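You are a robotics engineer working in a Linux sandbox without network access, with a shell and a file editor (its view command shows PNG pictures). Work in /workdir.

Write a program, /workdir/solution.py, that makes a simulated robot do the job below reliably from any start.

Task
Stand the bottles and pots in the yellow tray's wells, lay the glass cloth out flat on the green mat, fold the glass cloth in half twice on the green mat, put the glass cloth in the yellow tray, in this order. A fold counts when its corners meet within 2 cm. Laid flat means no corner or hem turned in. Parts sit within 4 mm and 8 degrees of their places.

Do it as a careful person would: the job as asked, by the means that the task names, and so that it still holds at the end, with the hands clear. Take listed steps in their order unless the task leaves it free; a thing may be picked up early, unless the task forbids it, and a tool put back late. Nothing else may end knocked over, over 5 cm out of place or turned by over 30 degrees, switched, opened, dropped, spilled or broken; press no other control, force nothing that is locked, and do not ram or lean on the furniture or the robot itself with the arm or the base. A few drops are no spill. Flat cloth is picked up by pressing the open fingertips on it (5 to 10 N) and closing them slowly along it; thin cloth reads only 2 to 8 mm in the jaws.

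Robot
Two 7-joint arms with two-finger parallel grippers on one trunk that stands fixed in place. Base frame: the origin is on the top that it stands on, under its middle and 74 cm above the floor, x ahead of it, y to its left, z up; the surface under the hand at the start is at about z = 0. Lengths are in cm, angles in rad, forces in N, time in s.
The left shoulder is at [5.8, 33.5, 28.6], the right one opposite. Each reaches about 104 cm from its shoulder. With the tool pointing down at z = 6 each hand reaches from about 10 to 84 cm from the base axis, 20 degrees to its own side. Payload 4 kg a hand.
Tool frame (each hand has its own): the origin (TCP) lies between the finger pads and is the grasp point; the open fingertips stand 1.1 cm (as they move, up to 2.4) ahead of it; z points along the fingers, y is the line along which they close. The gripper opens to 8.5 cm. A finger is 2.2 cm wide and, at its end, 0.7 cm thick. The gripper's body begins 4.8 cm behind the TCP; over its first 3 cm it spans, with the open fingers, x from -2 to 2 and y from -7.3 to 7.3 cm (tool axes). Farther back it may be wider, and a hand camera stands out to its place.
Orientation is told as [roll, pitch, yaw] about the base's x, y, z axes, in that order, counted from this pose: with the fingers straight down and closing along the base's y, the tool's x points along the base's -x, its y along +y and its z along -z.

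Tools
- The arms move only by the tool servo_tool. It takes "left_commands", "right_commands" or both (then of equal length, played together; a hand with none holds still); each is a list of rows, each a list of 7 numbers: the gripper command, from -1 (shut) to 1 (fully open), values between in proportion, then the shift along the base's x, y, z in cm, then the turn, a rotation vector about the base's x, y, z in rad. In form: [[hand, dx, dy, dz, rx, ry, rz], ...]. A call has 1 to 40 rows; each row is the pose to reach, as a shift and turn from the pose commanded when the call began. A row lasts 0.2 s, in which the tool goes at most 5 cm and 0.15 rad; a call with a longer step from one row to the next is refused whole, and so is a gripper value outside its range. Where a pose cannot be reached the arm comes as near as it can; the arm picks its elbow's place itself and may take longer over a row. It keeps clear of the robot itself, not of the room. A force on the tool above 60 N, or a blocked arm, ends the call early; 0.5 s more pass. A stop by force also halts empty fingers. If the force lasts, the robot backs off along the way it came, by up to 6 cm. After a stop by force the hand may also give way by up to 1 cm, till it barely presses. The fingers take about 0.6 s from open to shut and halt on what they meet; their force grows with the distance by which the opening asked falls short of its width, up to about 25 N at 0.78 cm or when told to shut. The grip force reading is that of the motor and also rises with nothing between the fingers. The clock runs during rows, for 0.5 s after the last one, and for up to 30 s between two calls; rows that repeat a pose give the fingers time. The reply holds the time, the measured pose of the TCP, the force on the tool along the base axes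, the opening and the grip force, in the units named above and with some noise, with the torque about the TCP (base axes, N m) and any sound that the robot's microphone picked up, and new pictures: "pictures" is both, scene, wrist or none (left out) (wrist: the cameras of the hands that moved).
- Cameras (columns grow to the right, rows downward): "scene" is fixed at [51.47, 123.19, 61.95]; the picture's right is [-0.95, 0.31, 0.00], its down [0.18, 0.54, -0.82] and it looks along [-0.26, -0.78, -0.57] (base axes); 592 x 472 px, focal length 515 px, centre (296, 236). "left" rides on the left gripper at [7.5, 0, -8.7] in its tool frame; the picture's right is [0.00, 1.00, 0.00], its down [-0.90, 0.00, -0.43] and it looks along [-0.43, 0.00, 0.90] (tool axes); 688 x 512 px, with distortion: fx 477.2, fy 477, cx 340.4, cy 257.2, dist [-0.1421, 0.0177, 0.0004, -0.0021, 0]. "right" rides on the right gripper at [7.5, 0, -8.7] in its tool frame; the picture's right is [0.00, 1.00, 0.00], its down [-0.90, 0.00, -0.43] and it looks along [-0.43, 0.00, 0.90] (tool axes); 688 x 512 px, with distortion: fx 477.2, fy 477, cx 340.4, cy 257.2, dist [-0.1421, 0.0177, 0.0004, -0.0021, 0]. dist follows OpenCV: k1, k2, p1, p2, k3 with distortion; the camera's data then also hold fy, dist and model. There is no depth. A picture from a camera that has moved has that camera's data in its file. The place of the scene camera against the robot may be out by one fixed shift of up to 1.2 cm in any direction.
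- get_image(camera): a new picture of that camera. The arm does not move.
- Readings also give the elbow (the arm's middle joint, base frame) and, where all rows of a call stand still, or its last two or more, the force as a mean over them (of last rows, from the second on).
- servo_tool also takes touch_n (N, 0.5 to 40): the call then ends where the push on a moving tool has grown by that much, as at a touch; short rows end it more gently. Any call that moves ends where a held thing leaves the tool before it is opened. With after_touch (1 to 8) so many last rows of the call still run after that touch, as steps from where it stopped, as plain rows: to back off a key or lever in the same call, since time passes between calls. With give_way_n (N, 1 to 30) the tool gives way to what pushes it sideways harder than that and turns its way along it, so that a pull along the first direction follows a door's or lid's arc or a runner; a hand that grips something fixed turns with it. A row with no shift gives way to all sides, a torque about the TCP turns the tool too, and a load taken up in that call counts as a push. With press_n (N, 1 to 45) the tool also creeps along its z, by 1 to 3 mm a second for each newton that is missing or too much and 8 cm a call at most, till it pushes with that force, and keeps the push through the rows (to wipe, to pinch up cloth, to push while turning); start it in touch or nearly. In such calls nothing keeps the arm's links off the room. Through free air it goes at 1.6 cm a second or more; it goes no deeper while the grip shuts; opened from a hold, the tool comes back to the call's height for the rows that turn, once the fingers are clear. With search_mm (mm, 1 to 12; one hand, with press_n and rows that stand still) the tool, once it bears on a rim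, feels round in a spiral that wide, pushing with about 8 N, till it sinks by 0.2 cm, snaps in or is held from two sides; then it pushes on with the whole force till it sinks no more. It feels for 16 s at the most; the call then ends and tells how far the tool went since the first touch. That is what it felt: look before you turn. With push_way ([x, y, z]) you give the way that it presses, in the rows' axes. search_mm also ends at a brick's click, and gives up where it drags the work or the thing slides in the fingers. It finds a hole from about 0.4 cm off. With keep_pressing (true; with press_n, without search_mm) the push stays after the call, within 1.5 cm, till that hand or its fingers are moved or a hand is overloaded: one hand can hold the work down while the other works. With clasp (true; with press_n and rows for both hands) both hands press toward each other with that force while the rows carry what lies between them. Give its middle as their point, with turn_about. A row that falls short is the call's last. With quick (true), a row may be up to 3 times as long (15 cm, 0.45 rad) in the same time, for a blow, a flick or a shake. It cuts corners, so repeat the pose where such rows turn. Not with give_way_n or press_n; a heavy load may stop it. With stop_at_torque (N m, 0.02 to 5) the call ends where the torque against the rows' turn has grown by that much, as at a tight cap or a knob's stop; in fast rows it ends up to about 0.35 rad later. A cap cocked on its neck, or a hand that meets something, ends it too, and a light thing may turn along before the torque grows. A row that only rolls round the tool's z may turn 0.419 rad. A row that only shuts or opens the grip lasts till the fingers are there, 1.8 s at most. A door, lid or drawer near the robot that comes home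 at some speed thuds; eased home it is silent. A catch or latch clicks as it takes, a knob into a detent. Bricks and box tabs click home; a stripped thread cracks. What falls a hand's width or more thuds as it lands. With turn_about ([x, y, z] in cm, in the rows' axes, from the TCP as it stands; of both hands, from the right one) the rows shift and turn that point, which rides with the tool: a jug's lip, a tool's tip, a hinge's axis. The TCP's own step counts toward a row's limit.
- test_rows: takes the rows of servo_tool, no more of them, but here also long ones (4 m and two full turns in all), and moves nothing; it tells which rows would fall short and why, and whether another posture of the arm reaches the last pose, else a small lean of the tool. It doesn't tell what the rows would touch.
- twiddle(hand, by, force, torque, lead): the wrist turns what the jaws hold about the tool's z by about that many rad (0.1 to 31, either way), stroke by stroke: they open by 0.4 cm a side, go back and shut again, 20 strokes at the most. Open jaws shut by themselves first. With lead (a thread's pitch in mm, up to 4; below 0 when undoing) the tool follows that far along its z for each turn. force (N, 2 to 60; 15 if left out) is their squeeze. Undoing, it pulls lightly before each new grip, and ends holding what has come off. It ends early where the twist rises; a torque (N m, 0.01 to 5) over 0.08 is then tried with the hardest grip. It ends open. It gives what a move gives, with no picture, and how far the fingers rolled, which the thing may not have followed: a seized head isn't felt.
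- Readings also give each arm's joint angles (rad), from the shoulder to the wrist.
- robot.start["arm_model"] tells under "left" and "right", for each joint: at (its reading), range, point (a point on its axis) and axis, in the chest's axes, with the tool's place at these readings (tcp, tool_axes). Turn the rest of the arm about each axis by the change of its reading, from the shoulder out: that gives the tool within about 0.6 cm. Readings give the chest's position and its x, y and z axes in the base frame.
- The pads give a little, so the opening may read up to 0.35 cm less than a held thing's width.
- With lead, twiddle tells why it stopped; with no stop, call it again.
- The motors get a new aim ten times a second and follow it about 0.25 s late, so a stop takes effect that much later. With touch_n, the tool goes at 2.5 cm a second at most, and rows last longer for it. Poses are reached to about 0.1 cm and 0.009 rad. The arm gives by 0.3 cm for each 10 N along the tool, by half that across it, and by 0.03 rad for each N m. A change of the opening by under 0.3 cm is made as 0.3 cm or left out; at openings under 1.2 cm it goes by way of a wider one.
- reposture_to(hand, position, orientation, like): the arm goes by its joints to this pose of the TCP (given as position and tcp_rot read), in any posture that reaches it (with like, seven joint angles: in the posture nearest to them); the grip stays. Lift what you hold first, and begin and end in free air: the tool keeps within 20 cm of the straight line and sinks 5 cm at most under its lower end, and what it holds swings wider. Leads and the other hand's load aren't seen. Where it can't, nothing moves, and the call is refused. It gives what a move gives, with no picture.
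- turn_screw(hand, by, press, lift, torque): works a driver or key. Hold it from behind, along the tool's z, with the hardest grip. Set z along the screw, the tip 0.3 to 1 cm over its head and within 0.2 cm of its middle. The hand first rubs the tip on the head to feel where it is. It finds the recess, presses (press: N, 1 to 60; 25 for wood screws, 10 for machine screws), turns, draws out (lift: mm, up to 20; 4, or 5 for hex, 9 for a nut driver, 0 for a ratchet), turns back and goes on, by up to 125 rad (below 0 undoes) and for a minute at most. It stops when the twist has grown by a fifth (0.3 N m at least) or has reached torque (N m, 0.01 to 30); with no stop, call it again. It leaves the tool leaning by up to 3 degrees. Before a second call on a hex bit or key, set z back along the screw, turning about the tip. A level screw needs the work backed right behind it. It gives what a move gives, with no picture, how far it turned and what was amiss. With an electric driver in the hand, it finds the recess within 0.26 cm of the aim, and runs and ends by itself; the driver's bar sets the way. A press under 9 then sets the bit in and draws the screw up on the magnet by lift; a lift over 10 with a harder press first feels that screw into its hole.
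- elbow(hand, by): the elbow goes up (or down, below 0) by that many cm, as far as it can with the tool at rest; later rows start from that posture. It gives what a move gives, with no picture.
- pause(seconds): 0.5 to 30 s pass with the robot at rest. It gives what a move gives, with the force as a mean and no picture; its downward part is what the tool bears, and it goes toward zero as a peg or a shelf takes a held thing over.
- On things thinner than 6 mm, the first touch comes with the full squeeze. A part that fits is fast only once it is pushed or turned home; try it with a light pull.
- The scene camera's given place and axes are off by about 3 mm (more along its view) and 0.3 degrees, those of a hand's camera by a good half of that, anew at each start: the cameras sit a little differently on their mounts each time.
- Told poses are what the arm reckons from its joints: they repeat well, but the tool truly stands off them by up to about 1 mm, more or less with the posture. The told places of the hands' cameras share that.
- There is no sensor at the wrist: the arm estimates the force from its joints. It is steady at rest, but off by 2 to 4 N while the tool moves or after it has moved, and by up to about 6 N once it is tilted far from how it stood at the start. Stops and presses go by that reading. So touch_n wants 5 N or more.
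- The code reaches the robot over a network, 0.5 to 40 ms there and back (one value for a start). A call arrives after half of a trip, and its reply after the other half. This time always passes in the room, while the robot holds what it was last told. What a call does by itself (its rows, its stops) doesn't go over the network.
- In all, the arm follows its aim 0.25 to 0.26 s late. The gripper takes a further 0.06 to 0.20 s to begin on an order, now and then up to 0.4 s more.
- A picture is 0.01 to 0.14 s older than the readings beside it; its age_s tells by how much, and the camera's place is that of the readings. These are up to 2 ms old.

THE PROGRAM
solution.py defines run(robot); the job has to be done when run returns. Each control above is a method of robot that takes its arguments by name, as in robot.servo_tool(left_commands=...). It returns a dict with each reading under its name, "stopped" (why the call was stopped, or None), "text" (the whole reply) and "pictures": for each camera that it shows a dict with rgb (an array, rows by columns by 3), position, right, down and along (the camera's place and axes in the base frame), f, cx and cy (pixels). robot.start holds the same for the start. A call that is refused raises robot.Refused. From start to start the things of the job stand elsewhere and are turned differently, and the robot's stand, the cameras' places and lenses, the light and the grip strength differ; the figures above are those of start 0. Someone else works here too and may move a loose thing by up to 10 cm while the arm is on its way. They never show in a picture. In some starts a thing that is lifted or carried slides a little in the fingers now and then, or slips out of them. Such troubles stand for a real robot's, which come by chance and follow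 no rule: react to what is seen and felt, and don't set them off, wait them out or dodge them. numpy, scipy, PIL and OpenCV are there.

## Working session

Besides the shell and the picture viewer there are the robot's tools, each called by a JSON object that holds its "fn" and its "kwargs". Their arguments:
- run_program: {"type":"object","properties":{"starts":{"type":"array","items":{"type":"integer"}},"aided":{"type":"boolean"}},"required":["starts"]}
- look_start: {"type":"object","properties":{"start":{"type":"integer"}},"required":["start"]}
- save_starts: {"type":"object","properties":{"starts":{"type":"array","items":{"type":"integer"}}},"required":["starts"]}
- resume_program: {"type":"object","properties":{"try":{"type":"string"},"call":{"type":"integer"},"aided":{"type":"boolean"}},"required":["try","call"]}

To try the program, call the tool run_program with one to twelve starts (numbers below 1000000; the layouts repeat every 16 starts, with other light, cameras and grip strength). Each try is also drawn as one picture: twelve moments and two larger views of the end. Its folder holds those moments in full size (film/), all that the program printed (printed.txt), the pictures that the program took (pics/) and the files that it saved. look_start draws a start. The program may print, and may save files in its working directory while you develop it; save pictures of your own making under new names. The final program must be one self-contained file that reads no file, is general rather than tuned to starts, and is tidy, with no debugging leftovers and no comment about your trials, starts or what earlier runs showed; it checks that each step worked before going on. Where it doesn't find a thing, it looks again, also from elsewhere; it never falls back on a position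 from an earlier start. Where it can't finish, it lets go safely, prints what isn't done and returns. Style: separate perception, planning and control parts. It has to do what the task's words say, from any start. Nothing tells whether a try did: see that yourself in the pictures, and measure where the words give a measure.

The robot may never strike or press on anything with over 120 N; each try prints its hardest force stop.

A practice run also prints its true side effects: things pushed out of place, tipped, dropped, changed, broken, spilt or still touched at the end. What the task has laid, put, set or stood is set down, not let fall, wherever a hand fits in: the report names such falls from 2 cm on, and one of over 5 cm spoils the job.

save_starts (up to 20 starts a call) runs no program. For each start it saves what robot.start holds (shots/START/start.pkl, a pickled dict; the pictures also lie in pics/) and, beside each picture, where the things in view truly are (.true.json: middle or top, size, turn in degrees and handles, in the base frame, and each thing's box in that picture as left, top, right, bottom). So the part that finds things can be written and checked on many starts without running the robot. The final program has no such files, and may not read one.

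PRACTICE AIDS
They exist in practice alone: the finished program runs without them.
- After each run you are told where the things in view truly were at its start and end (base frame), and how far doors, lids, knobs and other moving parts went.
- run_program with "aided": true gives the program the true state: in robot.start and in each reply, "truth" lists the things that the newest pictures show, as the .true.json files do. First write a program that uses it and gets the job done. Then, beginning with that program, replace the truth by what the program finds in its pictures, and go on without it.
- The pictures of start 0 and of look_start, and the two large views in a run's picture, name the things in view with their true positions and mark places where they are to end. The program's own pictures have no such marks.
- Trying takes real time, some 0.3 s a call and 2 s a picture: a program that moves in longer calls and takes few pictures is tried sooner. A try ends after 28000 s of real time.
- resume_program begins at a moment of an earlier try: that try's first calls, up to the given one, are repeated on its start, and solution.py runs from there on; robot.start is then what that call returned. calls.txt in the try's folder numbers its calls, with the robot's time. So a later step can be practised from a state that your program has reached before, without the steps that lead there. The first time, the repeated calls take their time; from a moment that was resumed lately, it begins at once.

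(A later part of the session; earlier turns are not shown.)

```bash
cd /workdir; cat src/80_job_cloth.py src/35_cloth_perception.py
```

```text
# ======================================================================================
# The job: the cloth
# ======================================================================================

class Folder:
    """Spreads, folds and stows the cloth."""

    def __init__(self, scout):
        self.scout, self.rig, self.room = scout, scout.rig, scout.room
        self.expected = None
        self.folds = 0        # how many folds the cloth should have by now
        self.tried = []       # the places of the latest pinches for spreading
        self.areas = []       # what the cloth covered before each lay, since it last hung from one hand
        self.pressed = []     # where it was stroked or slid since it was last laid
        self.rejected = 0     # how often it lay on the mat, but not flat enough

    def look_at_cloth(self):
        """The cloth's outline from a view centred on it."""
        room, guess = self.room, self.expected
        self.scout.park('right')
        if guess is None:
            guess = room.cloth.centre if room.cloth else room.mat.to_base((5, -35))
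        for spot in [guess] + self.scout.search_spots(guess):
            for _ in range(3):
                view = self.scout.overview(np.minimum(spot - [6, 0], [room.bench_edge - 22, np.inf]), 58, 0.28)
                cloth = find_cloth(view, room.cloth_ground, spot)
                if cloth is None:
                    break
                room.cloth, self.expected = cloth, None
                if (cloth.sure | (cloth.points[:, 0] > room.bench_edge - 1.2)).mean() > 0.98 or norm(cloth.centre - spot) < 3:
                    return cloth
                spot = cloth.centre
        raise Trouble('the cloth is not to be seen')

    def look_at_corner(self, corner):
        """How far a corner stands up, from a second view of it from outside."""
        room = self.room
        inward = unit(room.cloth.centre - corner)
        view = self.scout.overview(corner + 4 * inward, 30, 0.7, yaw=heading(inward * [0.5, 1]))
        cloth = find_cloth(view, room.cloth_ground, corner, 15.0)
        if cloth is None or not cloth.lies_like(room.cloth):
            raise Trouble('the cloth is no longer where it lay')
        return room.cloth.rise_at(corner, cloth)

    def look_closely(self, hand, part):
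        """How far the hand's own camera shows the pinch's place from where it was planned."""
        room, grip = self.room, part.grip
        cloth = find_cloth(self.rig.look(hand), room.cloth_ground, grip.xy, 12.0)
        xy = cloth and grip.edge and cloth.locate(grip.edge, 2.2)
        if xy is not None and room.hand_clearance(shifted(pinching_pose(room, grip, part.hold), xy - grip.edge.xy), grip.opening) > -0.2:
            return xy - grip.edge.xy
        if cloth is None or cloth.distance(grip.xy) > 0 or not cloth.lies_like(room.cloth):
            raise Trouble('the cloth is no longer where it lay')
        return np.zeros(2)

    def reach_for(self, parts):
        """Brings the open fingertips to just over the cloth; gives each hand's shift from its plan."""
        rig, room = self.rig, self.room
        hovers = {hand: hovering_pose(room, part) for hand, part in parts.items()}
        order = entry_order(room, hovers)
        if order[0] == 'right':
            self.scout.park('left')
        for hand in order:
            rig.travel(hand, at_safe_height(hovers[hand]), None)
        rig.move({hand: [pose] for hand, pose in hovers.items()}, opening=max(part.grip.opening for part in parts.values()))
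        shifts = {hand: self.look_closely(hand, part) for hand, part in parts.items()}
        self.touch_down({hand: shifted(pinching_pose(room, part.grip, part.hold), shifts[hand]) for hand, part in parts.items()})
        return shifts

    def touch_down(self, poses):
        self.rig.move({hand: [raised(pose, 3.5)] for hand, pose in poses.items()})
        self.rig.try_move({hand: [raised(pose, 0.5)] for hand, pose in poses.items()}, speed=5, touch_n=8)

    def stroke(self, steps, closings, force):
        """Presses the fingertips down and takes them through steps of (opening, shift along the closing)."""
        rig = self.rig
        rig.send({hand: [(backed(shifted(rig.aim[hand], way * closing), min(0, fingertip_reach(opening) - fingertip_reach(steps[0][0]))), opening)
                         for opening, way in steps] for hand, closing in closings.items()}, press_n=force, push_way=[0, 0, -1])

    def pinch(self, parts):
        """Closes the pressed fingertips slowly along the cloth, so that a ridge rises between them.
        Gives the parts of the hands that have too little."""
        grip = next(iter(parts.values())).grip
        shares = np.r_[0, 0, np.linspace(0, 1, 1 + int(grip.opening / 0.45)), 1, 1, 1]
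        self.stroke([((1 - s) * grip.opening, s * grip.slide) for s in shares], {hand: part.grip.closing for hand, part in parts.items()}, 8)
        return {hand: part for hand, part in parts.items() if self.rig.opening(hand) < 0.13}

    def take_hold(self, parts, shifts):
        """Pinches the cloth, a second time with a hand that comes up empty, and lifts it a little."""
        rig, missed = self.rig, self.pinch(parts)
        if missed:
            rig.try_move({hand: [raised(rig.aim[hand], 0.6)] for hand in missed}, speed=3)
            rig.fingers(missed, [1.5, 3.0] + [next(iter(missed.values())).grip.opening] * 2)
            self.touch_down({hand: shifted(dipped_pose(self.room, part.grip, part.hold), shifts[hand]) for hand, part in missed.items()})
            self.pinch(missed)
        pressed = {hand: rig.aim[hand] for hand in parts}
        if min(map(rig.opening, parts)) > 0.08:
            rig.try_move({hand: [raised(pose, 2)] for hand, pose in pressed.items()}, speed=5)
            if min(map(rig.opening, parts)) > 0.08 and not rig.state['stopped']:
                return
            rig.try_move({hand: [raised(pose, 0.4)] for hand, pose in pressed.items()}, speed=5, touch_n=8)
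        self.unpinch(parts)
        raise Trouble('the cloth is not in the fingers')

    def unpinch(self, parts):
        """Opens the pressed fingertips, which draws the ridge flat again, and strokes an edge outward."""
        grip = next(iter(parts.values())).grip
        closings = {hand: self.rig.aim[hand][1][:2, 1] * np.sign(left_of(direction(part.hold.yaw)) @ part.grip.closing)
                    for hand, part in parts.items()}
        steps = [(s * grip.opening, -s * grip.slide) for s in np.r_[0, 0, np.linspace(0, 1, 1 + int(grip.opening / 0.65))]]
        self.stroke(steps + [(grip.opening, -grip.slide - s * SMOOTHING * (grip.slide > 0 and self.folds == 0)) for s in (0.25, 0.5, 0.75, 1, 1)], closings, 5)

    def iron(self, parts, stroke):
        """Takes one fingertip over a corner while the other holds the cloth."""
        self.reach_for(parts)
        (hand, part), = parts.items()
        legs = [np.r_[np.linspace(a, b, 2 + int(abs(b - a) / 0.55)), b, b] for a, b in zip(stroke.openings, stroke.openings[1:])]
        self.stroke([(opening, (part.grip.opening - opening) / 2) for opening in np.concatenate([[part.grip.opening] * 2] + legs)], {hand: part.grip.closing}, 6)
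        self.let_go([hand])

    def slide(self, parts):
        """Presses the open fingertips on the cloth, and slides it along the bench under them."""
        self.reach_for(parts)
        (hand, part), = parts.items()
        height, poses = self.rig.aim[hand][0][2], part.poses[:1] * 3 + part.poses + part.poses[-1:]
        self.expected = part.poses[-1][0][:2]
        self.rig.send({hand: [((at(position, height), axes), part.grip.opening) for position, axes in poses]}, press_n=8, push_way=[0, 0, -1])
        self.let_go([hand])

    def carry_from_edge(self, reaches):
        """Takes the cloth by its faces where it stands over the bench's edge, carries it, and lets it go
        with one hand after the other."""
        rig = self.rig
        for hand in sorted(reaches):
            rig.travel(hand, reaches[hand].approach[0], JAW_GAP, reaches[hand].posture)
        if rig.try_move({hand: reach.approach[1:] for hand, reach in reaches.items()}, speed=8, touch_n=20):
            rig.ease({hand: reach.carry[0] for hand, reach in reaches.items()}, 0.0)
        elif rig.state['stopped']:
            self.room.bench_edge += 0.3   # it was nearer than it looked
        if not all(0.08 < rig.opening(hand) < 1.2 for hand in reaches):
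            rig.ease({hand: reach.approach[-1] for hand, reach in reaches.items() if rig.asked[hand] < 1} or rig.aim, JAW_GAP)
            rig.move({hand: reach.approach[-2::-1] for hand, reach in reaches.items()}, speed=8)
            raise Trouble('the cloth is not in the fingers')
        self.expected = np.mean([reach.carry[-1][0][:2] for reach in reaches.values()], axis=0)
        try:
            self.follow({hand: reach.carry[1:] for hand, reach in reaches.items()}, 9)
        except Trouble:
            self.let_go(list(reaches))
            raise
        for hand, reach in reaches.items():
            rig.ease({hand: reach.retreat[0]}, reach.ajar)
            rig.try_move({hand: reach.retreat[1:]}, speed=5)

    def follow(self, paths, speed):
        """Moves the hands along their paths, and on to the end if the cloth slips from one of them.
        Where they are held up, they take the cloth back the way they came."""
        rig, done = self.rig, 0
        while not rig.try_move({hand: poses[done:] for hand, poses in paths.items()}, speed):
            done += np.argmin(sum(norm(np.array([pose[0] for pose in poses[done:]]) - rig.aim[hand][0]) for hand, poses in paths.items())) + 1
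            if 'held thing' not in str(rig.state['stopped']):
                rig.try_move({hand: poses[:max(1, done - 1)][::-1] for hand, poses in paths.items()}, speed)
                raise Trouble('the hands were held up with the cloth')

    def let_go(self, hands):
        rig = self.rig
        if any(rig.asked[hand] < RELEASE_OPENING for hand in hands):
            rig.fingers(hands, [1.2, RELEASE_OPENING, RELEASE_OPENING])
        rig.try_move({hand: [backed(rig.aim[hand], 5)] for hand in hands}, speed=8)

    def perform(self, plan, speed):
        """Pinches the cloth, takes it along the planned way and lets it go."""
        parts, goal = plan
        shifts = self.reach_for(parts)
        try:
            self.take_hold(parts, shifts)
            self.expected = goal.to_base((CLOTH_SIDE / 3, 0))
            self.follow({hand: [shifted(pose, shifts[hand] * 0.6 ** step) for step, pose in enumerate(part.poses)]
                         for hand, part in parts.items()}, speed)
            if all(part.grip.edge for part in parts.values()):
                self.unpinch(parts)
        finally:
            self.let_go(list(parts))

    def spread(self):
        """Lifts the cloth by the most promising places and lays it down again."""
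        self.areas.append(self.room.cloth.area)
        pickup, plan = plan_spreading(self.room, self.tried, idle_lays(self.areas))
        self.folds, self.pressed, self.tried = 0, [], self.tried[-5:] + [places_of(pickup)]
        if pickup.name == 'single':
            self.areas = []
        self.perform(plan, 14)
        if pickup.name != 'hem':
            self.tried.append(plan[1].to_base(pickup.source.to_local(places_of(pickup))))

    def folds_seen(self, shape):
        """How many good folds a shape shows, of those that were made: 0 for the flat cloth, or None."""
        for folds in range(self.folds + 1):
            excess = np.sort(shape.size) - FOLDED_SIZES[folds]
            if excess.min() > -1.0 and excess.max() < 0.9 and shape.misfit < (2.5, 0.8, 0.8)[folds] and shape.blunt.max() < (3.6, 1.0, 1.0)[folds]:
                return folds
        return None

    def lies_in_tray(self, shape):
        return box_distance(self.room.tray.to_local(shape.corners) - RECESS_AT, RECESS_SIDE / 2).max() < 0.3

    def times_pressed(self, xy):
        return sum(norm(xy - done) < 9 for done in self.pressed)

    def mend_corner(self, corners, stroke, most):
        """Strokes one of the corners that has had fewer strokes than that. Tells whether it did."""
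        for corner in corners:
            parts = self.times_pressed(corner) < most and plan_stroke(self.room, corner, stroke)
            if parts:
                self.pressed.append(corner)
                self.iron(parts, stroke)
                return True
        return False

    def finish_flat(self, shape):
        """Slides the open cloth fully on to the mat, mends a corner that is bunched or stands up, or else makes
        the first fold if the cloth lies flat enough. What many lays have not improved passes more easily."""
        room = self.room
        if not lies_on_mat(room, shape):
            parts = self.times_pressed(shape.frame.origin) < 3 and plan_slide(room, shape, flat_place(room))
            self.pressed.append(shape.frame.origin)
            return self.slide(parts) if parts else self.spread()
        if self.mend_corner(shape.corners[shape.blunt > 0.85], IRONING, 1):
            return None
        rises = np.array([self.look_at_corner(corner) for corner in shape.corners])
        if self.mend_corner(shape.corners[(rises > 0.62) | (shape.blunt > 1.1)], CRIMPING, 2):
            return None
        plan = max(shape.misfit, *shape.blunt, *(rises + 0.3)) < 1.1 + 0.1 * max(0, self.rejected - 2) and plan_first_fold(room, shape)
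        if not plan:
            self.rejected += 1
            return self.spread()
        self.folds = 1
        return self.perform(plan, 9)

    def work_from_edge(self, shape):
        """Folds the strip or stows the packet from the bench's edge, or first slides it there.
        A packet that has got partly into the tray is slid the rest of the way."""
        room = self.room
        reaches = lies_over_edge(room, shape) and (plan_second_fold if self.folds == 1 else plan_stow)(room, shape)
        if reaches:
            self.folds = 2
            return self.carry_from_edge(reaches)
        in_tray = self.folds == 2 and norm(shape.frame.origin - tray_place(room).origin) < RECESS_SIDE / 2
        parts = plan_slide(room, shape, tray_place(room) if in_tray else edge_place(room, shape))
        return self.slide(parts) if parts else self.spread()

    def advance(self):
        """Looks at the cloth and does the next thing that it needs. Tells whether it lies folded in the tray."""
        shape = self.look_at_cloth().as_rectangle(self.room.bench_edge)
        folds = self.folds_seen(shape)
        self.folds = folds or 0
        if folds == 2:
            self.scout.find_the_tray()
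            if self.lies_in_tray(shape):
                return True
        if folds:
            self.work_from_edge(shape)
        elif folds == 0 and norm(shape.frame.origin - flat_place(self.room).origin) < 9:
            self.finish_flat(shape)
        else:
            self.spread()
        return False


Tip = namedtuple('Tip', 'xy inward angle square index')
Rectangle = namedtuple('Rectangle', 'frame size corners misfit blunt')


class Cloth:
    """The cloth's outline as seen from an eye, anticlockwise, with its tips. A square tip is a true corner."""

    STEP = 0.2

    def __init__(self, border, free, eye):
        self.eye = eye
        lengths = np.r_[0, np.cumsum(norm(np.diff(border, axis=0, append=border[:1])))]
        where = np.searchsorted(lengths, np.arange(0, lengths[-1], self.STEP / 4), 'right') - 1
        points, self.sure = gaussian_filter1d(border[where], 3, axis=0, mode='wrap')[::4], free[where[::4]]
        if cross2(points, np.roll(points, -1, 0)).sum() < 0:
            points, self.sure = points[::-1], self.sure[::-1]
        wedges = cross2(points, np.roll(points, -1, 0))
        self.points, self.area = points, wedges.sum() / 2
        self.centre = wedges @ (points + np.roll(points, -1, 0)) / (6 * self.area)
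        ahead, behind = (np.roll(points, round(k / self.STEP), 0) - points for k in (-2.5, 2.5))
        angles = np.arctan2(cross2(ahead, behind), (ahead * behind).sum(1)) % (2 * np.pi)
        self.tips = [self.tip_at(i) for i in np.flatnonzero(angles < 2.45)
                     if angles[i] <= angles[self.stretch(i, -2, 2)].min() and self.sure[self.stretch(i, -2.5, 2.5)].all()]

    def stretch(self, i, start, end):
        step = 1 if end > start else -1
        return (i + np.arange(round(start / self.STEP), round(end / self.STEP) + step, step)) % len(self.points)

    def tip_at(self, i):
        (p, d, bent_ahead), (q, e, bent_behind) = (fit_line(self.points[self.stretch(i, 0.6 * s, 4.5 * s)]) for s in (1, -1))
        apex, angle = lines_meet(p, d, q, e), np.arctan2(cross2(d, e), d @ e) % (2 * np.pi)
        blunt = norm(self.points[self.stretch(i, -1, 1)] - apex).min()
        square = abs(angle - np.pi / 2) < 0.22 and blunt < 0.55 and max(bent_ahead, bent_behind) < 0.22
        return Tip(apex if square else self.points[i], unit(d + e), angle, square, i)

    def as_rectangle(self, bench_edge):
        """The rectangle that fits the outline best: its frame, its sizes, and the outline's distance from it
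        at worst and at each corner. Where it stands a little over the bench's edge, it has its usual depth."""
        points = self.points[self.sure]
        centre, size, degrees = cv2.minAreaRect(self.points.astype(np.float32))
        quarters = round(degrees / 90)
        size = np.roll(size, quarters)
        cut_off = np.mean(self.points[:, 0] > bench_edge - 0.9) > 0.05
        depth = next((depth for depth in FOLDED_SIZES[1] if cut_off and -1 < depth - size[0] < 7), size[0])

        def misfit(v):
            return np.r_[box_distance(Frame(v[:2], v[2]).to_local(points), v[3:] / 2), cut_off * 3 * (v[3] - depth)]

        guess = [centre[0] + (depth - size[0]) / 2, centre[1], np.radians(degrees - 90 * quarters), depth, size[1]]
        fit = least_squares(misfit, guess, loss='soft_l1', f_scale=0.2)
        frame, size = Frame(fit.x[:2], fit.x[2]), fit.x[3:]
        corners = frame.to_base(size * SQUARE)
        blunt = [self.distance(np.minimum(corner, [bench_edge - 0.3, np.inf])) for corner in corners]
        return Rectangle(frame, size, corners, np.abs(fit.fun[:-1]).max(), np.array(blunt))

    def facing(self, way, least):
        """The clearly seen points at which the outline faces that way."""
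        along = np.roll(self.points, -3, 0) - np.roll(self.points, 3, 0)
        return self.points[self.sure & (cross2(way, along) > least * norm(along))]

    def locate(self, edge, within):
        """Where this outline has an edge that was seen before, or None."""
        found = [tip.xy for tip in self.tips if edge.is_tip and norm(tip.xy - edge.xy) < within and tip.inward @ edge.inward > 0.7] \
            or [xy for xy in self.facing(-edge.inward, 0.3) if norm(xy - edge.xy) < within]
        return min(found, key=lambda xy: norm(xy - edge.xy), default=None)

    def lies_like(self, earlier):
        """Whether the clearly seen part of this outline keeps to an earlier one."""
        return self.sure.sum() < 20 or np.median([abs(earlier.distance(xy)) for xy in self.points[self.sure][::3]]) < 0.8

    def rise_at(self, corner, other):
        """How far a corner stands up, from its shift between this outline and that from another eye."""
        inward = unit(self.centre - corner)
        shifts = [np.min(view.points[norm(view.points - corner) < 5] @ inward, initial=corner @ inward + 5) for view in (self, other)]
        slants = [(corner - view.eye[:2]) @ inward / view.eye[2] for view in (self, other)]
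        return (shifts[1] - shifts[0]) / max(0.5, slants[1] - slants[0])

    def distance(self, xy):
        """Below zero inside the outline."""
        return -cv2.pointPolygonTest(self.points.astype(np.float32), (float(xy[0]), float(xy[1])), True)


def cloth_patch(colour, seen, grid):
    """The largest pale patch, with the blue stripe that crosses it."""
    redder, bluer, brighter = np.moveaxis(colour, -1, 0)
    pale = seen & (redder > 0.16) & (redder < 0.5) & (woodiness(colour) < 0.45) & (brighter > -0.7)
    core = largest_patch(cv2.morphologyEx(pale.astype(np.uint8), cv2.MORPH_OPEN, grid.disc(0.6)))
    if not core.any():
        return core
    light = np.median(brighter[core > 0])
    stripe = seen & (bluer > 0.22) & (redder <= 0.2) & (brighter > light - 0.45)
    broad = cv2.morphologyEx(pale.astype(np.uint8), cv2.MORPH_OPEN, grid.disc(0.4))
    stripe &= cv2.morphologyEx(broad, cv2.MORPH_CLOSE, grid.disc(0.8)) > 0
    body = largest_patch(cv2.morphologyEx(broad | stripe, cv2.MORPH_CLOSE, grid.disc(0.3)))
    fringe = (cv2.dilate(body.astype(np.uint8), grid.disc(0.6)) > 0) & pale & (brighter > light - 0.35)
    return largest_patch(cv2.morphologyEx((body | fringe).astype(np.uint8), cv2.MORPH_OPEN, grid.disc(0.1))) > 0


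def find_cloth(view, cloth_ground, centre, reach=45.0):
    """The cloth as the picture shows it on the part of the bench where it can lie, or None."""
    grid = Grid.around(centre, reach, 0.1)
    colour, seen = view.top_map(grid, MAT_TOP + 0.1)
    seen &= cloth_ground(grid.xy)
    patch = cloth_patch(colour, seen, grid)
    if patch.sum() * grid.step ** 2 < min(60, 0.1 * reach ** 2):
        return None
    return Cloth(*border_of(patch, seen, grid), view.eye)
```

```bash
cd /workdir; cat src/50_cloth_planning.py
```

```text
# ======================================================================================
# Planning: the cloth
# ======================================================================================

RELEASE_OPENING = 2.4
MARGIN = 1.4      # how far inside an edge the outer finger starts a pinch
FLAP = 2.6        # the height from which the edge that hangs from a pinch is laid outward
SMOOTHING = 2.1   # how far the open fingers then draw it outward
OVERHANG = 2.7    # how far the cloth stands over the bench's edge to be taken by its faces
JAW_GAP = 8.4     # the opening with which the fingers go round it there
LEANS = (0.0, -0.25, 0.25, -0.45, 0.45, -0.6, 0.6)
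# The tilt of the fingers is told as a level vector: where they point, and by what angle.
TILTS = np.array([tilt for tilt in product(np.linspace(-0.6, 0.6, 25), repeat=2) if norm(tilt) < 0.63])

# A place on the cloth's outline, and the direction into the cloth there.
Edge = namedtuple('Edge', 'xy inward is_tip')
# A pinch: the middle of the open jaws, the direction along which they close, their opening, and how
# far the hand goes that way meanwhile. The edge is the one that the pinch is measured from, and the
# partner the way from it to the other hand's pinch, if any.
Grip = namedtuple('Grip', 'xy closing opening slide edge partner', defaults=[None])
# The way of a frame that rides with the held cloth, as rows of x, y, z and turn. The frame heads to
# the side on which the cloth lies when it is let go.
Course = namedtuple('Course', 'source steps')
# One hand's part in a move: its pinch, how it holds for it, and the poses that follow.
Part = namedtuple('Part', 'grip hold poses')


def edge_grips(edge, opening=4.4, slews=(0.0, 0.35, -0.35, 0.75, -0.75)):
    """Pinches that gather the edge against an inner finger that stays where it is, the best first."""
    closings = [direction(heading(edge.inward) + slew) for slew in slews]
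    return [Grip(edge.xy + MARGIN * edge.inward + opening / 2 * closing, closing, opening, opening / 2, edge) for closing in closings]


def paired(some, others):
    """The pinches of two hands, each with the way to its partner."""
    return [[grip._replace(partner=partners[0].xy - grip.xy) for grip in grips] for grips, partners in ((some, others), (others, some))]


def root_of(grip):
    return grip.xy + grip.slide * grip.closing


def pose_over(spot, axes, opening, floor):
    """The tool's pose with its fingertips at the spot, or so much higher that they clear the floor."""
    overhang = FINGER_HALF_WIDTH * abs(axes[2, 0]) + (opening / 2 + FINGER_END) * abs(axes[2, 1])
    return at(spot, max(spot[2], floor + overhang)) - fingertip_reach(opening) * axes[:, 2], axes


def pinching_pose(room, grip, hold):
    return pose_over(at(grip.xy), hand_axes(hold.yaw, hold.lean), grip.opening, room.surface(grip.xy))


def dipped_pose(room, grip, hold):
    """A pinching pose with the outer fingertip the lower one, for an edge beside a thicker place."""
    axes = turn(at(left_of(grip.closing)), -0.09 * bool(grip.edge)) @ hand_axes(hold.yaw, hold.lean)
    return pose_over(at(grip.xy + 0.5 * bool(grip.edge) * grip.closing), axes, grip.opening, room.surface(grip.xy))


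def can_press(room, hand, grip, hold, spare=0.2):
    pose = pinching_pose(room, grip, hold)
    approach = through([at_safe_height(backed(pose, 8)), backed(pose, 8), pose])
    return room.arms[hand].posture(raised(pose, -0.7)) is not None and room.can_follow(hand, approach) \
        and min(room.hand_clearance(backed(pose, by), grip.opening) for by in (0, 8)) > spare


def crowding(tilt, grip, turned=0.0):
    """How much more the fingers ought to point at the other hand, so that the wrists keep apart."""
    if grip.partner is None:
        return 0.0
    return np.maximum(0.0, (28 - norm(grip.partner)) / 40 - tilt @ direction(heading(grip.partner) + turned))


def best_lean(room, hand, grip, yaw, turned=0.0, spare=0.2):
    """The cheapest lean with which a hand can press there, and its cost, or None."""
    costs = {lean: abs(lean) + 2.5 * crowding(-lean * direction(yaw + turned), grip, turned) for lean in LEANS}
    return next(((lean, costs[lean]) for lean in sorted(LEANS, key=costs.get) if can_press(room, hand, grip, Hold(yaw + turned, lean), spare)), None)


def pinch_holds(room, hand, grips):
    """The workable pinches, each with its cost and the best hold for it."""
    for rank, grip in enumerate(grips):
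        for yaw in heading(grip.closing) + np.array([1, -1]) * np.pi / 2:
            best = abs(wrist_twist(room.arms[hand], grip.xy, yaw)) < 2.85 and best_lean(room, hand, grip, yaw)
            if best:
                yield 2 * best[1] + 0.3 * rank, grip, Hold(yaw, best[0])


def make_course(source, keys):
    keys = np.array(keys, float)
    legs = [np.linspace(a, b, 2 + int(max(norm(b[:3] - a[:3]) / 4, abs(b[3] - a[3]) / 0.2)))[1:] for a, b in zip(keys, keys[1:])]
    return Course(source, np.vstack([keys[:1]] + legs))


def fingertip_track(course, grip):
    """Where the shut fingertips go (x, y, z) for the pinched cloth to follow a course."""
    held = course.source.to_local(root_of(grip))
    return np.array([at(Frame(step[:2], course.source.yaw + step[3]).to_base(held), step[2]) for step in course.steps])


def suited_tilt(arm, spot, crowded):
    """The tilt with which an arm best reaches a spot, given how much each tilt crowds the other hand.
    The wrist keeps forward, or the elbow would swing back toward the wall."""
    wrists = spot + 33 * np.c_[-TILTS, np.cos(norm(TILTS))] - arm.points[1]
    costs = norm(TILTS) ** 2 + ((norm(wrists) - 42) / 27) ** 2 + (np.minimum(wrists[:, 0] - 16, 0) / 15) ** 2 + 6 * crowded ** 2
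    weights = np.exp((costs.min() - costs) / 0.01)
    return weights @ TILTS / weights.sum()


def final_tilts(room, hand, grip, hold, course):
    """The tilts that a hand may end with, and their costs. An edge is let go with both fingertips on
    the bench; a crease best from fingers that point at the cloth, so that it lies down flat."""
    end, turned = fingertip_track(course, grip)[-1], course.steps[-1, 3]
    if grip.edge is None:
        body = direction(course.source.yaw + turned)
        tilts = [(0.5 - parting + 0.5 * abs(aside), parting * body + aside * left_of(body))
                 for parting in (0.5, 0.25, 0.0) for aside in (0.0, 0.3, -0.3)]
        return sorted(tilts, key=lambda tilt: tilt[0])
    closing = direction(heading(grip.closing) + turned)
    smoothed = grip._replace(xy=end[:2] - (grip.slide + SMOOTHING * (end[2] < 1)) * closing)
    best = best_lean(room, hand, smoothed, hold.yaw, turned, -0.2)
    return [(best[1], -best[0] * direction(hold.yaw + turned))] if best else []


def carrying_poses(arm, grip, hold, course, final_tilt):
    """Poses along a course. The hand turns with the cloth, and tilts the way that suits its reach."""
    gone = np.r_[0, np.cumsum(norm(np.diff(course.steps[:, :3], axis=0)))]
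    poses = []
    for spot, turned, way in zip(fingertip_track(course, grip), course.steps[:, 3], gone):
        tilt = -hold.lean * direction(hold.yaw + turned)
        tilt += (suited_tilt(arm, spot, crowding(TILTS, grip, turned)) - tilt) * min(1.0, way / 15)
        tilt += (final_tilt - tilt) * max(0.0, 1 - (gone[-1] - way) / 13)
        axes = turn(at(-left_of(tilt)), norm(tilt)) @ hand_axes(hold.yaw + turned)
        poses.append(pose_over(spot, axes, 0.0 if grip.edge else RELEASE_OPENING, course.steps[-1, 2]))
    return poses[1:]


def hand_ways(room, hand, grips, course):
    """A hand's first few workable parts along a course, each with its cost and its postures."""
    arm, found = room.arms[hand], []
    for cost, grip, hold in pinch_holds(room, hand, grips):
        start = arm.posture(pinching_pose(room, grip, hold))
        for extra, tilt in final_tilts(room, hand, grip, hold, course) if start is not None else ():
            poses = carrying_poses(arm, grip, hold, course, tilt)
            clear = backed(poses[-1], 5)
            postures = room.postures_along(hand, poses + [blend(clear, at_safe_height(clear), share) for share in (0, 0.5, 1)], start)
            if postures and all(room.hand_clearance(pose, RELEASE_OPENING) > 0.2 for pose in poses[::-2]):
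                found.append((cost + extra, Part(grip, hold, poses), [start] + postures))
                break
        if len(found) == 4:
            break
    return found


def hovering_pose(room, part):
    return backed(pinching_pose(room, part.grip, part.hold), 8)


def entry_order(room, poses):
    """The order in which the hands can swing in from their parking places to over their poses, or None."""
    postures = {hand: room.arms[hand].posture(at_safe_height(pose)) for hand, pose in poses.items()}
    if len(poses) == 1:
        return list(poses)
    for first, second in (HANDS, HANDS[::-1]):
        if room.swing_is_clear(second, room.parked[second], postures[second], room.arms[first].balls(postures[first], OPEN)):
            return first, second
    return None


def plan_parts(room, grips, course):
    """The cheapest parts for the hands that keep the arms apart: {hand: part} or None."""
    ways = []
    for hand in grips:
        ways.append(hand_ways(room, hand, grips[hand], course))
        if not ways[-1]:
            return None
    for choice in sorted(product(*ways), key=lambda choice: sum(way[0] for way in choice)):
        parts, steps = {hand: way[1] for hand, way in zip(grips, choice)}, list(zip(*(way[2] for way in choice)))
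        if all(room.arms_apart({**room.parked, **dict(zip(grips, postures))}, 4.0) > 2.5 for postures in steps[::2]) \
                and entry_order(room, {hand: hovering_pose(room, part) for hand, part in parts.items()}):
            return parts
    return None


# A way to take the cloth up: the possible pinches for one hand or two, a frame that heads from
# there into the cloth, the length that will hang from the fingers, and how promising it is.
Pickup = namedtuple('Pickup', 'name grips source drop rating', defaults=[0.0])


def descent(room, goal, drop):
    """The steps of a lay, each as the way still to go and the height. Toward the robot, the cloth is let
    down in front of the bench and drawn in over its edge, which strokes it flat. Any other way, the
    hanging hem touches down gently and trails, so that it cannot tuck under."""
    if goal.yaw == 0:
        edge, low = room.bench_edge - goal.origin[0], max(5.5, drop - 12)
        return [(edge + 4, drop + 4), (edge + 4, low), (edge - 2, low - 0.5), (4, 4)]
    return [(drop + 4.5, drop + 3), (drop + 4, drop + 1), (drop - 1, drop - 2), (drop - 5, drop - 5.5), (3, 3.5)]


def lay_course(room, pickup, goal):
    """Lifts the cloth till it hangs free, and draws it down so that the pickup's frame ends at the goal."""
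    source, drop = pickup.source, pickup.drop
    swing, ahead, steps = wrap(goal.yaw - source.yaw), direction(goal.yaw), descent(room, goal, drop)
    peeled, hung, high = source.origin + 0.3 * drop * unit(room.cloth.centre - source.origin), goal.origin + steps[0][0] * ahead, steps[0][1]
    roomy = np.maximum(hung, [room.arms['left'].base[0] + 18, -np.inf])
    lift = [(*peeled, 0.7 * drop, 0.1 * swing), (*(0.7 * peeled + 0.3 * roomy), high, 0.3 * swing), (*roomy, high, swing)] + [(*hung, high, swing)] * 2
    if pickup.name == 'crease':
        lift, landing = [(*source.origin, high, 0)], [(0, MAT_TOP + 0.6)]
    else:
        landing = [(0, FLAP), (SMOOTHING - 0.5, MAT_TOP + 0.4)]
    return make_course(source, [(*source.origin, 0, 0), (*source.origin, 3, 0)] + lift
                       + [(*(goal.origin + way * ahead), z, swing) for way, z in steps + landing])


def plan_lay(room, pickup, goals):
    """The easiest way to lay the cloth at one of the goals: ({hand: part}, goal) or None."""
    options = []
    for hands, (rank, goal) in product((HANDS, HANDS[::-1]), enumerate(goals)):
        course = lay_course(room, pickup, goal)
        tracks = {hand: fingertip_track(course, grips[0]) for hand, grips in zip(hands, pickup.grips)}
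        reach = np.array([norm(track[:, :2] - room.arms[hand].base) for hand, track in tracks.items()])
        crossed = len(tracks) == 2 and (tracks['left'] - tracks['right'])[:, 1].min() < -8
        if reach.max() < 83 and reach.min() > 11 and not crossed:
            options.append((abs(course.steps[-1, 3]) + np.abs(reach - 45).max() / 15 + 0.3 * rank, hands, course, goal))
    for _, hands, course, goal in sorted(options, key=lambda option: option[0])[:6]:
        parts = plan_parts(room, dict(zip(hands, pickup.grips)), course)
        if parts:
            return parts, goal
    return None


# --- Spreading -------------------------------------------------------------------------

def flat_places(room):
    """Places for the middle of the cloth's back hem on the mat, clear of the left arm's column."""
    base, play = room.arms['left'].base, (MAT_SIDE - CLOTH_SIDE) / 2 - 0.5
    x = np.clip(room.mat.origin[0] + MAT_SIDE / 2 - CLOTH_SIDE - 0.5, base[0] + 5.5, base[0] + 8.5)
    y = np.clip((base[1] + room.mat.origin[1]) / 2 + 1, room.mat.origin[1] - play, room.mat.origin[1] + play)
    return [Frame(np.array([x + ahead, y + aside]), 0.0) for ahead, aside in ((0, 0), (0, -1.5), (0, 1.5), (1.5, 0), (1.5, -2), (1.5, 2))]


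def flat_place(room):
    return Frame(flat_places(room)[0].to_base((CLOTH_SIDE / 2, 0)), 0.0)


def lies_on_mat(room, shape):
    """Whether the flat cloth is as far on the mat as the column lets it be, and clear of the column."""
    def overhang(corners):
        return max(0.0, box_distance(room.mat.to_local(corners), MAT_SIDE / 2).max())

    return overhang(shape.corners) < overhang(flat_place(room).to_base(CLOTH_SIDE * SQUARE)) + 1.5 \
        and room.cloth.distance(room.arms['left'].base) > 5.3


def work_places(room, pickup):
    """Places on the free bench beside the mat, where both hands get at all sides of the cloth."""
    front, y = room.bench_edge - 2, room.mat.origin[1] - 36
    if pickup.name == 'single':
        places = [(front - 17, y + 25, -1), (front - 17, y - 17, 1), (front - 12, y + 25, -1), (front - 12, y - 17, 1)]
    else:
        places = [(max(front - CLOTH_SIDE, 13), y, 0), (front, y, 2), (front, y - 2.5, 2), (front - 15, y + 15, -1), (front - 15, y - 15, 1)]
    return [Frame(np.array(xy), quarters * np.pi / 2) for *xy, quarters in places]


def tip_edge(tip):
    return Edge(tip.xy, tip.inward, True)


def corner_likeness(tip):
    return 1.5 * tip.square - 3 * max(0.0, tip.angle - 1.7)


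def pair_pickup(cloth, first, last):
    """The two ends of a stretch of the outline, rated by how much it looks like a whole hem."""
    stretch = cloth.points[cloth.stretch(first, 0, (last - first) % len(cloth.points) * cloth.STEP)]
    length, along = norm(stretch[-1] - stretch[0]), unit(stretch[-1] - stretch[0])
    astray = cross2(along, stretch - stretch[0])
    rating = 0.25 * astray.min() - 0.6 * astray.max() - 0.3 * max(0.0, CLOTH_SIDE - 2 - length) - 8 * max(0.0, length - CLOTH_SIDE - 0.8)
    tips = [next((tip for tip in cloth.tips if tip.index == index), None) for index in (first, last)]
    rating += sum(2 + corner_likeness(tip) if tip else -4 for tip in tips)
    edges = [tip_edge(tip) if tip else Edge(xy, unit(left_of(along) + aside * along), False)
             for tip, xy, aside in zip(tips, stretch[[0, -1]], (0.6, -0.6))]
    corners = sum(tip.square for tip in tips if tip)
    whole = all(tips) and length > CLOTH_SIDE - 2.5 and corners + (cloth.area > 0.77 * CLOTH_SIDE ** 2) >= 2
    source = Frame((edges[0].xy + edges[1].xy) / 2, heading(left_of(unit(edges[1].xy - edges[0].xy))))
    drop = np.hypot(CLOTH_SIDE, CLOTH_SIDE - length) - 2.5
    return Pickup('hem' if whole else 'pair', paired(*map(edge_grips, edges)), source, drop, rating)


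def pair_pickups(cloth):
    """Pairs of places that may be the ends of a hem: two tips, or a tip and a place a hem's length along its flank."""
    pairs = [(first.index, last.index) for first, last in permutations(cloth.tips, 2)]
    for tip, side in product(cloth.tips, (1, -1)):
        flank = cloth.stretch(tip.index, 0, 1.3 * side * CLOTH_SIDE)
        end = flank[np.argmax(norm(cloth.points[flank] - tip.xy) > CLOTH_SIDE - 1.7)]
        if cloth.sure[end] and all(norm(other.xy - cloth.points[end]) > 3 for other in cloth.tips):
            pairs.append((tip.index, end)[::side])
    return [pair_pickup(cloth, first, last) for first, last in pairs
            if (last - first) % len(cloth.points) * cloth.STEP < 1.3 * CLOTH_SIDE and norm(cloth.points[last] - cloth.points[first]) > 20]


def single_pickups(cloth, bonus):
    """Places for one hand. Drawn out by a tip, a heap becomes a kite with a true corner at its far end."""
    edges = [(tip_edge(tip), 0.5 * corner_likeness(tip) + 0.05 * norm(tip.xy - cloth.centre) - 3) for tip in cloth.tips] \
        + [(Edge(xy, unit(cloth.centre - xy), False), -7.0) for xy in cloth.points[cloth.sure][::60]]
    return [Pickup('single', [edge_grips(edge)], Frame(edge.xy, heading(edge.inward)), np.sqrt(2) * CLOTH_SIDE - 4, rating + bonus)
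            for edge, rating in edges]


def inner_pickups(cloth):
    """Places in the midst of the cloth, for when there is no room at its outline."""
    spots = sorted(Grid.around(cloth.centre, 12.0, 4.0).xy.reshape(-1, 2), key=cloth.distance)[:5]
    return [Pickup('single', [[Grip(xy, direction(angle), 4.0, 0.0, None) for angle in np.arange(4) * np.pi / 4]],
                   Frame(xy, side * np.pi / 2), CLOTH_SIDE + 4, -9.0) for xy, side in product(spots, (1, -1))]


def places_of(pickup):
    return np.array([(grips[0].edge or grips[0]).xy for grips in pickup.grips])


def idle_lays(areas):
    """How many lays in a row have left the cloth bunched, and hardly more open than it had been."""
    idle = 0
    for lay in range(1, len(areas)):
        idle = (idle + 1) * (areas[lay] < min(max(areas[:lay]) + 70, 0.8 * CLOTH_SIDE ** 2))
    return idle


def plan_spreading(room, tried, idle):
    """The most promising pickup with a lay for it. A whole hem goes on the mat if it can. What was tried
    lately, as places of pinches, counts for less, and so do two hands after some idle lays."""
    def promise(option):
        (pickup, _, bonus), places = option, places_of(option[0])
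        return pickup.rating + bonus - 2 * sum(len(old) == len(places) and cdist(old, places).min(0).max() < 3 for old in tried)

    pickups = sorted(pair_pickups(room.cloth), key=lambda pickup: -pickup.rating)[:8] \
        + single_pickups(room.cloth, 2.7 * idle) + inner_pickups(room.cloth)
    options = [(pickup, work_places(room, pickup), 0.0) for pickup in pickups] \
        + [(pickup, flat_places(room), 2.5 + 0.3 * np.cos(pickup.source.yaw)) for pickup in pickups
           if pickup.name == 'hem' and abs(pickup.source.yaw) < 2.2]
    for pickup, goals, _ in sorted(options, key=promise, reverse=True):
        plan = plan_lay(room, pickup, goals)
        if plan:
            return pickup, plan
    raise Trouble('the hands find no way to spread the cloth')


# Strokes over a corner: how far inside it the inner finger holds the cloth down, and the openings that
# the outer finger goes through. One draws out what is bunched or turned over; the other bends a
# corner down that stands up.
Stroke = namedtuple('Stroke', 'inside openings')
IRONING, CRIMPING = Stroke(6.6, (1.3, 8.0)), Stroke(4.3, (0.3, 3.7, 0.0, 3.7))


def plan_stroke(room, corner, stroke):
    """A hand for a stroke. Where it has to lean, the lower side of its fingertips goes over the corner."""
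    first, widest = stroke.openings[0], max(stroke.openings)
    for lean, slew, hand, side in product(LEANS, (0.0, 0.3, -0.3), HANDS, (1, -1)):
        closing = direction(heading(room.cloth.centre - corner) + slew)
        hold = Hold(heading(closing) + side * np.pi / 2, lean)
        root = corner + stroke.inside * closing - 0.8 * np.sign(lean) * direction(hold.yaw)
        grips = [Grip(root - opening / 2 * closing, closing, opening, 0.0, None) for opening in (first, widest)]
        if abs(wrist_twist(room.arms[hand], root, hold.yaw)) < 2.85 and all(can_press(room, hand, grip, hold, 0.4) for grip in grips):
            return {hand: Part(grips[0], hold, [])}
    return None


# --- Folding and stowing -----------------------------------------------------------------

def crease_pickup(middle, across, opening, offsets):
    """Pinches on the line that halves the cloth. Lifted there, its halves hang side by side."""
    grips = [[Grip(middle + offset * left_of(across), across, opening, 0.0, None)] for offset in offsets]
    return Pickup('crease', grips, Frame(middle, heading(across)), (CLOTH_SIDE - opening) / 2)


def plan_first_fold(room, shape):
    """Both hands lift the line across the cloth's middle, and draw it in from the bench's front."""
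    pickup = crease_pickup(shape.frame.origin, shape.frame.axes[0], 4.0, np.array([-1, 1]) * (CLOTH_SIDE / 2 - 2.2))
    x, y = room.mat.origin[0] + MAT_SIDE / 2 - pickup.drop - 1.8, flat_places(room)[0].origin[1]
    goals = [Frame(np.array([x, y + aside]), 0.0) for aside in (0, 2, 4) if y + aside < room.mat.origin[1] + 4.5]
    return plan_lay(room, pickup, goals)


def edge_place(room, shape):
    """The place at which a folded cloth stands with one end over the bench's edge. A strip that lies
    across is turned so that its crease comes to the right."""
    xy = room.bench_edge + OVERHANG - shape.size.max() / 2, 0.6 * room.arms['left'].base[1] + 0.4 * room.mat.origin[1] - 2
    return Frame(np.array(xy), np.pi / 2 * (shape.size[1] > shape.size[0] + 3))


def tray_place(room):
    return Frame(room.tray.to_base(RECESS_AT), wrap(4 * room.tray.yaw) / 4)


def lies_over_edge(room, shape):
    goal = edge_place(room, shape)
    return np.abs(shape.corners[1:3, 0] - room.bench_edge - OVERHANG).max() < 0.55 \
        and goal.yaw == 0 and abs(shape.frame.origin[1] - goal.origin[1]) < 2


def slide_course(room, shape, goal):
    """The cloth's way along the bench, on which no corner goes farther over the edge than it has to."""
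    start, turned, steps = shape.frame, goal.yaw - shape.frame.yaw, []
    limits = np.array([shape.corners[:, 0].max(), room.bench_edge + OVERHANG + 0.5])
    for share in np.linspace(0, 1, 3 + min(32, int(max(norm(goal.origin - start.origin), abs(turned) / 0.06)))):
        frame = Frame(start.origin + share * (goal.origin - start.origin), start.yaw + share * turned)
        beyond = frame.to_base(shape.size * SQUARE)[:, 0].max() - max(limits @ (1 - share, share), limits[1])
        steps.append((frame.origin[0] - max(0.0, beyond), frame.origin[1], MAT_TOP, share * turned))
    return Course(start, np.array(steps))


def plan_slide(room, shape, goal):
    """Open fingertips that press on the cloth slide and turn it to the goal."""
    steps = slide_course(room, shape, goal).steps
    turned = steps[-1, 3]
    closings = shape.frame.yaw + np.pi / 2 * (shape.size[0] < 20) + np.array([0, 0.8, -0.8, 1.57])
    for lean, hand, closing, side in product(LEANS, HANDS, closings, (1, -1)):
        grip, hold = Grip(shape.frame.origin, direction(closing), 7.0, 0.0, None), Hold(closing + side * np.pi / 2, lean)
        if abs(wrist_twist(room.arms[hand], grip.xy, hold.yaw + turned / 2)) < 2.8 - abs(turned) / 2 and can_press(room, hand, grip, hold):
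            poses = [pose_over(step[:3], hand_axes(hold.yaw + step[3], lean), grip.opening, MAT_TOP) for step in steps]
            tested = [raised(pose, -0.7) for pose in poses[::3]] + [backed(poses[-1], 5)]
            if room.can_follow(hand, tested) and all(room.hand_clearance(pose, grip.opening) > 0.2 for pose in tested):
                return {hand: Part(grip, hold, poses)}
    return None


# A hand's way with cloth that it takes by its faces, one finger under the part that stands over
# the bench's edge: the poses with open jaws before, with shut jaws, and with the jaws ajar after,
# how far ajar, and the posture from which the arm can go through them all.
Reach = namedtuple('Reach', 'approach carry retreat ajar posture', defaults=[None])


def pose_under(spot, axes, opening):
    """The tool's pose with the tip of its lower finger at the spot."""
    return spot - fingertip_reach(opening) * axes[:, 2] + opening / 2 * np.sign(axes[2, 1]) * axes[:, 1], axes


def first_workable(room, hand, reaches):
    for reach in reaches:
        backward = through(reach.approach + reach.carry + reach.retreat)[::-1]
        postures = room.postures_along(hand, backward, room.arms[hand].posture(backward[0]))
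        if postures and all(room.hand_clearance(pose, opening) > 0
                            for poses, opening in ((reach.carry, 1.0), (reach.retreat, reach.ajar)) for pose in poses):
            return reach._replace(posture=postures[-1])
    return None


def page_turn(room, shape, side, slope, camera, ajar=1.6):
    """A hand takes the strip's front corner on that side, and turns it over onto the back corner."""
    frame, (length, width) = shape.frame, shape.size
    outward, aside = side * frame.axes[1], side * (width / 2 - 2.8)
    half = (room.bench_edge + 1.7 - frame.to_base((0, aside))[0]) / frame.axes[0, 0]

    def place(share):
        angle = np.pi * share
        axes = reaching_axes(heading(-outward) - side * (0.05 + 0.15 * np.cos(angle)), slope, camera) @ turn(UP, side * angle)
        local = half * np.cos(angle) + 0.1 * share, aside
        return at(frame.to_base(local), 0.35 * length * abs(np.sin(angle)) ** (1 + share / 2) + 0.5 + 0.8 * share), axes

    (start, first), (end, last) = place(0), place(1)
    under = pose_under(start - at(0.4 * frame.axes[0], 4.9), first, JAW_GAP)
    approach = [at_safe_height(shifted(under, 6 * outward)), shifted(under, 6 * outward), under, pose_under(start, first, JAW_GAP)]
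    carry = [pose_under(*place(share), 0.0) for share in np.linspace(0, 1, 15)]
    retreat = [pose_under(end + at(way * outward, z), last, ajar) for way, z in ((0, 0.1), (1, 0.3), (4.5, 0.5), (7, 6))]
    return Reach(approach, carry, retreat, ajar)


def plan_second_fold(room, shape):
    """Both hands take the strip's end from its two sides, and turn it over like a page.
    The hand at the crease comes first."""
    reaches = {hand: first_workable(room, hand, (page_turn(room, shape, side, *way) for way in product((0.6, 0.7, 0.8), (-1, 1))))
               for hand, side in (('right', -1), ('left', 1))}
    return reaches if all(reaches.values()) else None


def drag_to_tray(room, shape, camera, slope, ajar=4.0):
    """The hand takes the packet's front edge, turns the packet toward the tray and draws it in over the
    rim. It keeps low all the way, for the layers of a hanging packet would slip."""
    centre, yaw = shape.frame.origin, shape.frame.yaw
    held = (room.bench_edge + 0.8 - centre[0]) / np.cos(yaw)
    recess = room.tray.to_base(RECESS_AT)
    way = room.tray.axes[1] * np.sign(room.tray.axes[1] @ (recess - centre))
    rim, end = recess - (RECESS_SIDE / 2 + 0.5) * way, recess + (held - 0.8) * way
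    swing = heading(rim - 11 * way - centre)
    keys = [(centre + held * direction(yaw), 0.6, yaw, 0.8)] \
        + [(centre + held * direction(angle), 2.5, angle, 0.9) for angle in np.linspace(yaw, swing, 7)] \
        + [(rim - 11 * way, 2.8, (swing + heading(way)) / 2, 1.0), (rim - 4 * way, 5.0, heading(way), 1.1),
           (rim + 4 * way, 5.2, heading(way), slope - 0.1), (end - 3 * way, 3.7, heading(way), slope), (end, 1.3, heading(way), slope)]
    carry = [pose_under(at(xy, z), reaching_axes(angle + np.pi, steep, camera), 0.0) for xy, z, angle, steep in keys]
    under = pose_under(at(keys[0][0], -3.0), carry[0][1], JAW_GAP)
    outside = shifted(under, 4.5 * direction(yaw))
    approach = [(at(under[0], SAFE_HEIGHT), reaching_axes(yaw + np.pi, 1.3, camera)), raised(outside, 5), outside, under,
                raised(under, 3.6)]
    retreat = [pose_under(at(end + on * way, z), carry[-1][1], ajar) for on, z in ((0.5, 1.3), (2.2, 2.6), (3.5, 5), (4, 9))]
    return Reach(approach, carry, retreat, ajar)


def plan_stow(room, shape):
    reach = first_workable(room, 'left', (drag_to_tray(room, shape, camera, slope) for slope, camera in product((1.2, 1.3, 1.4, 1.5), (1, -1))))
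    return reach and {'left': reach}
```

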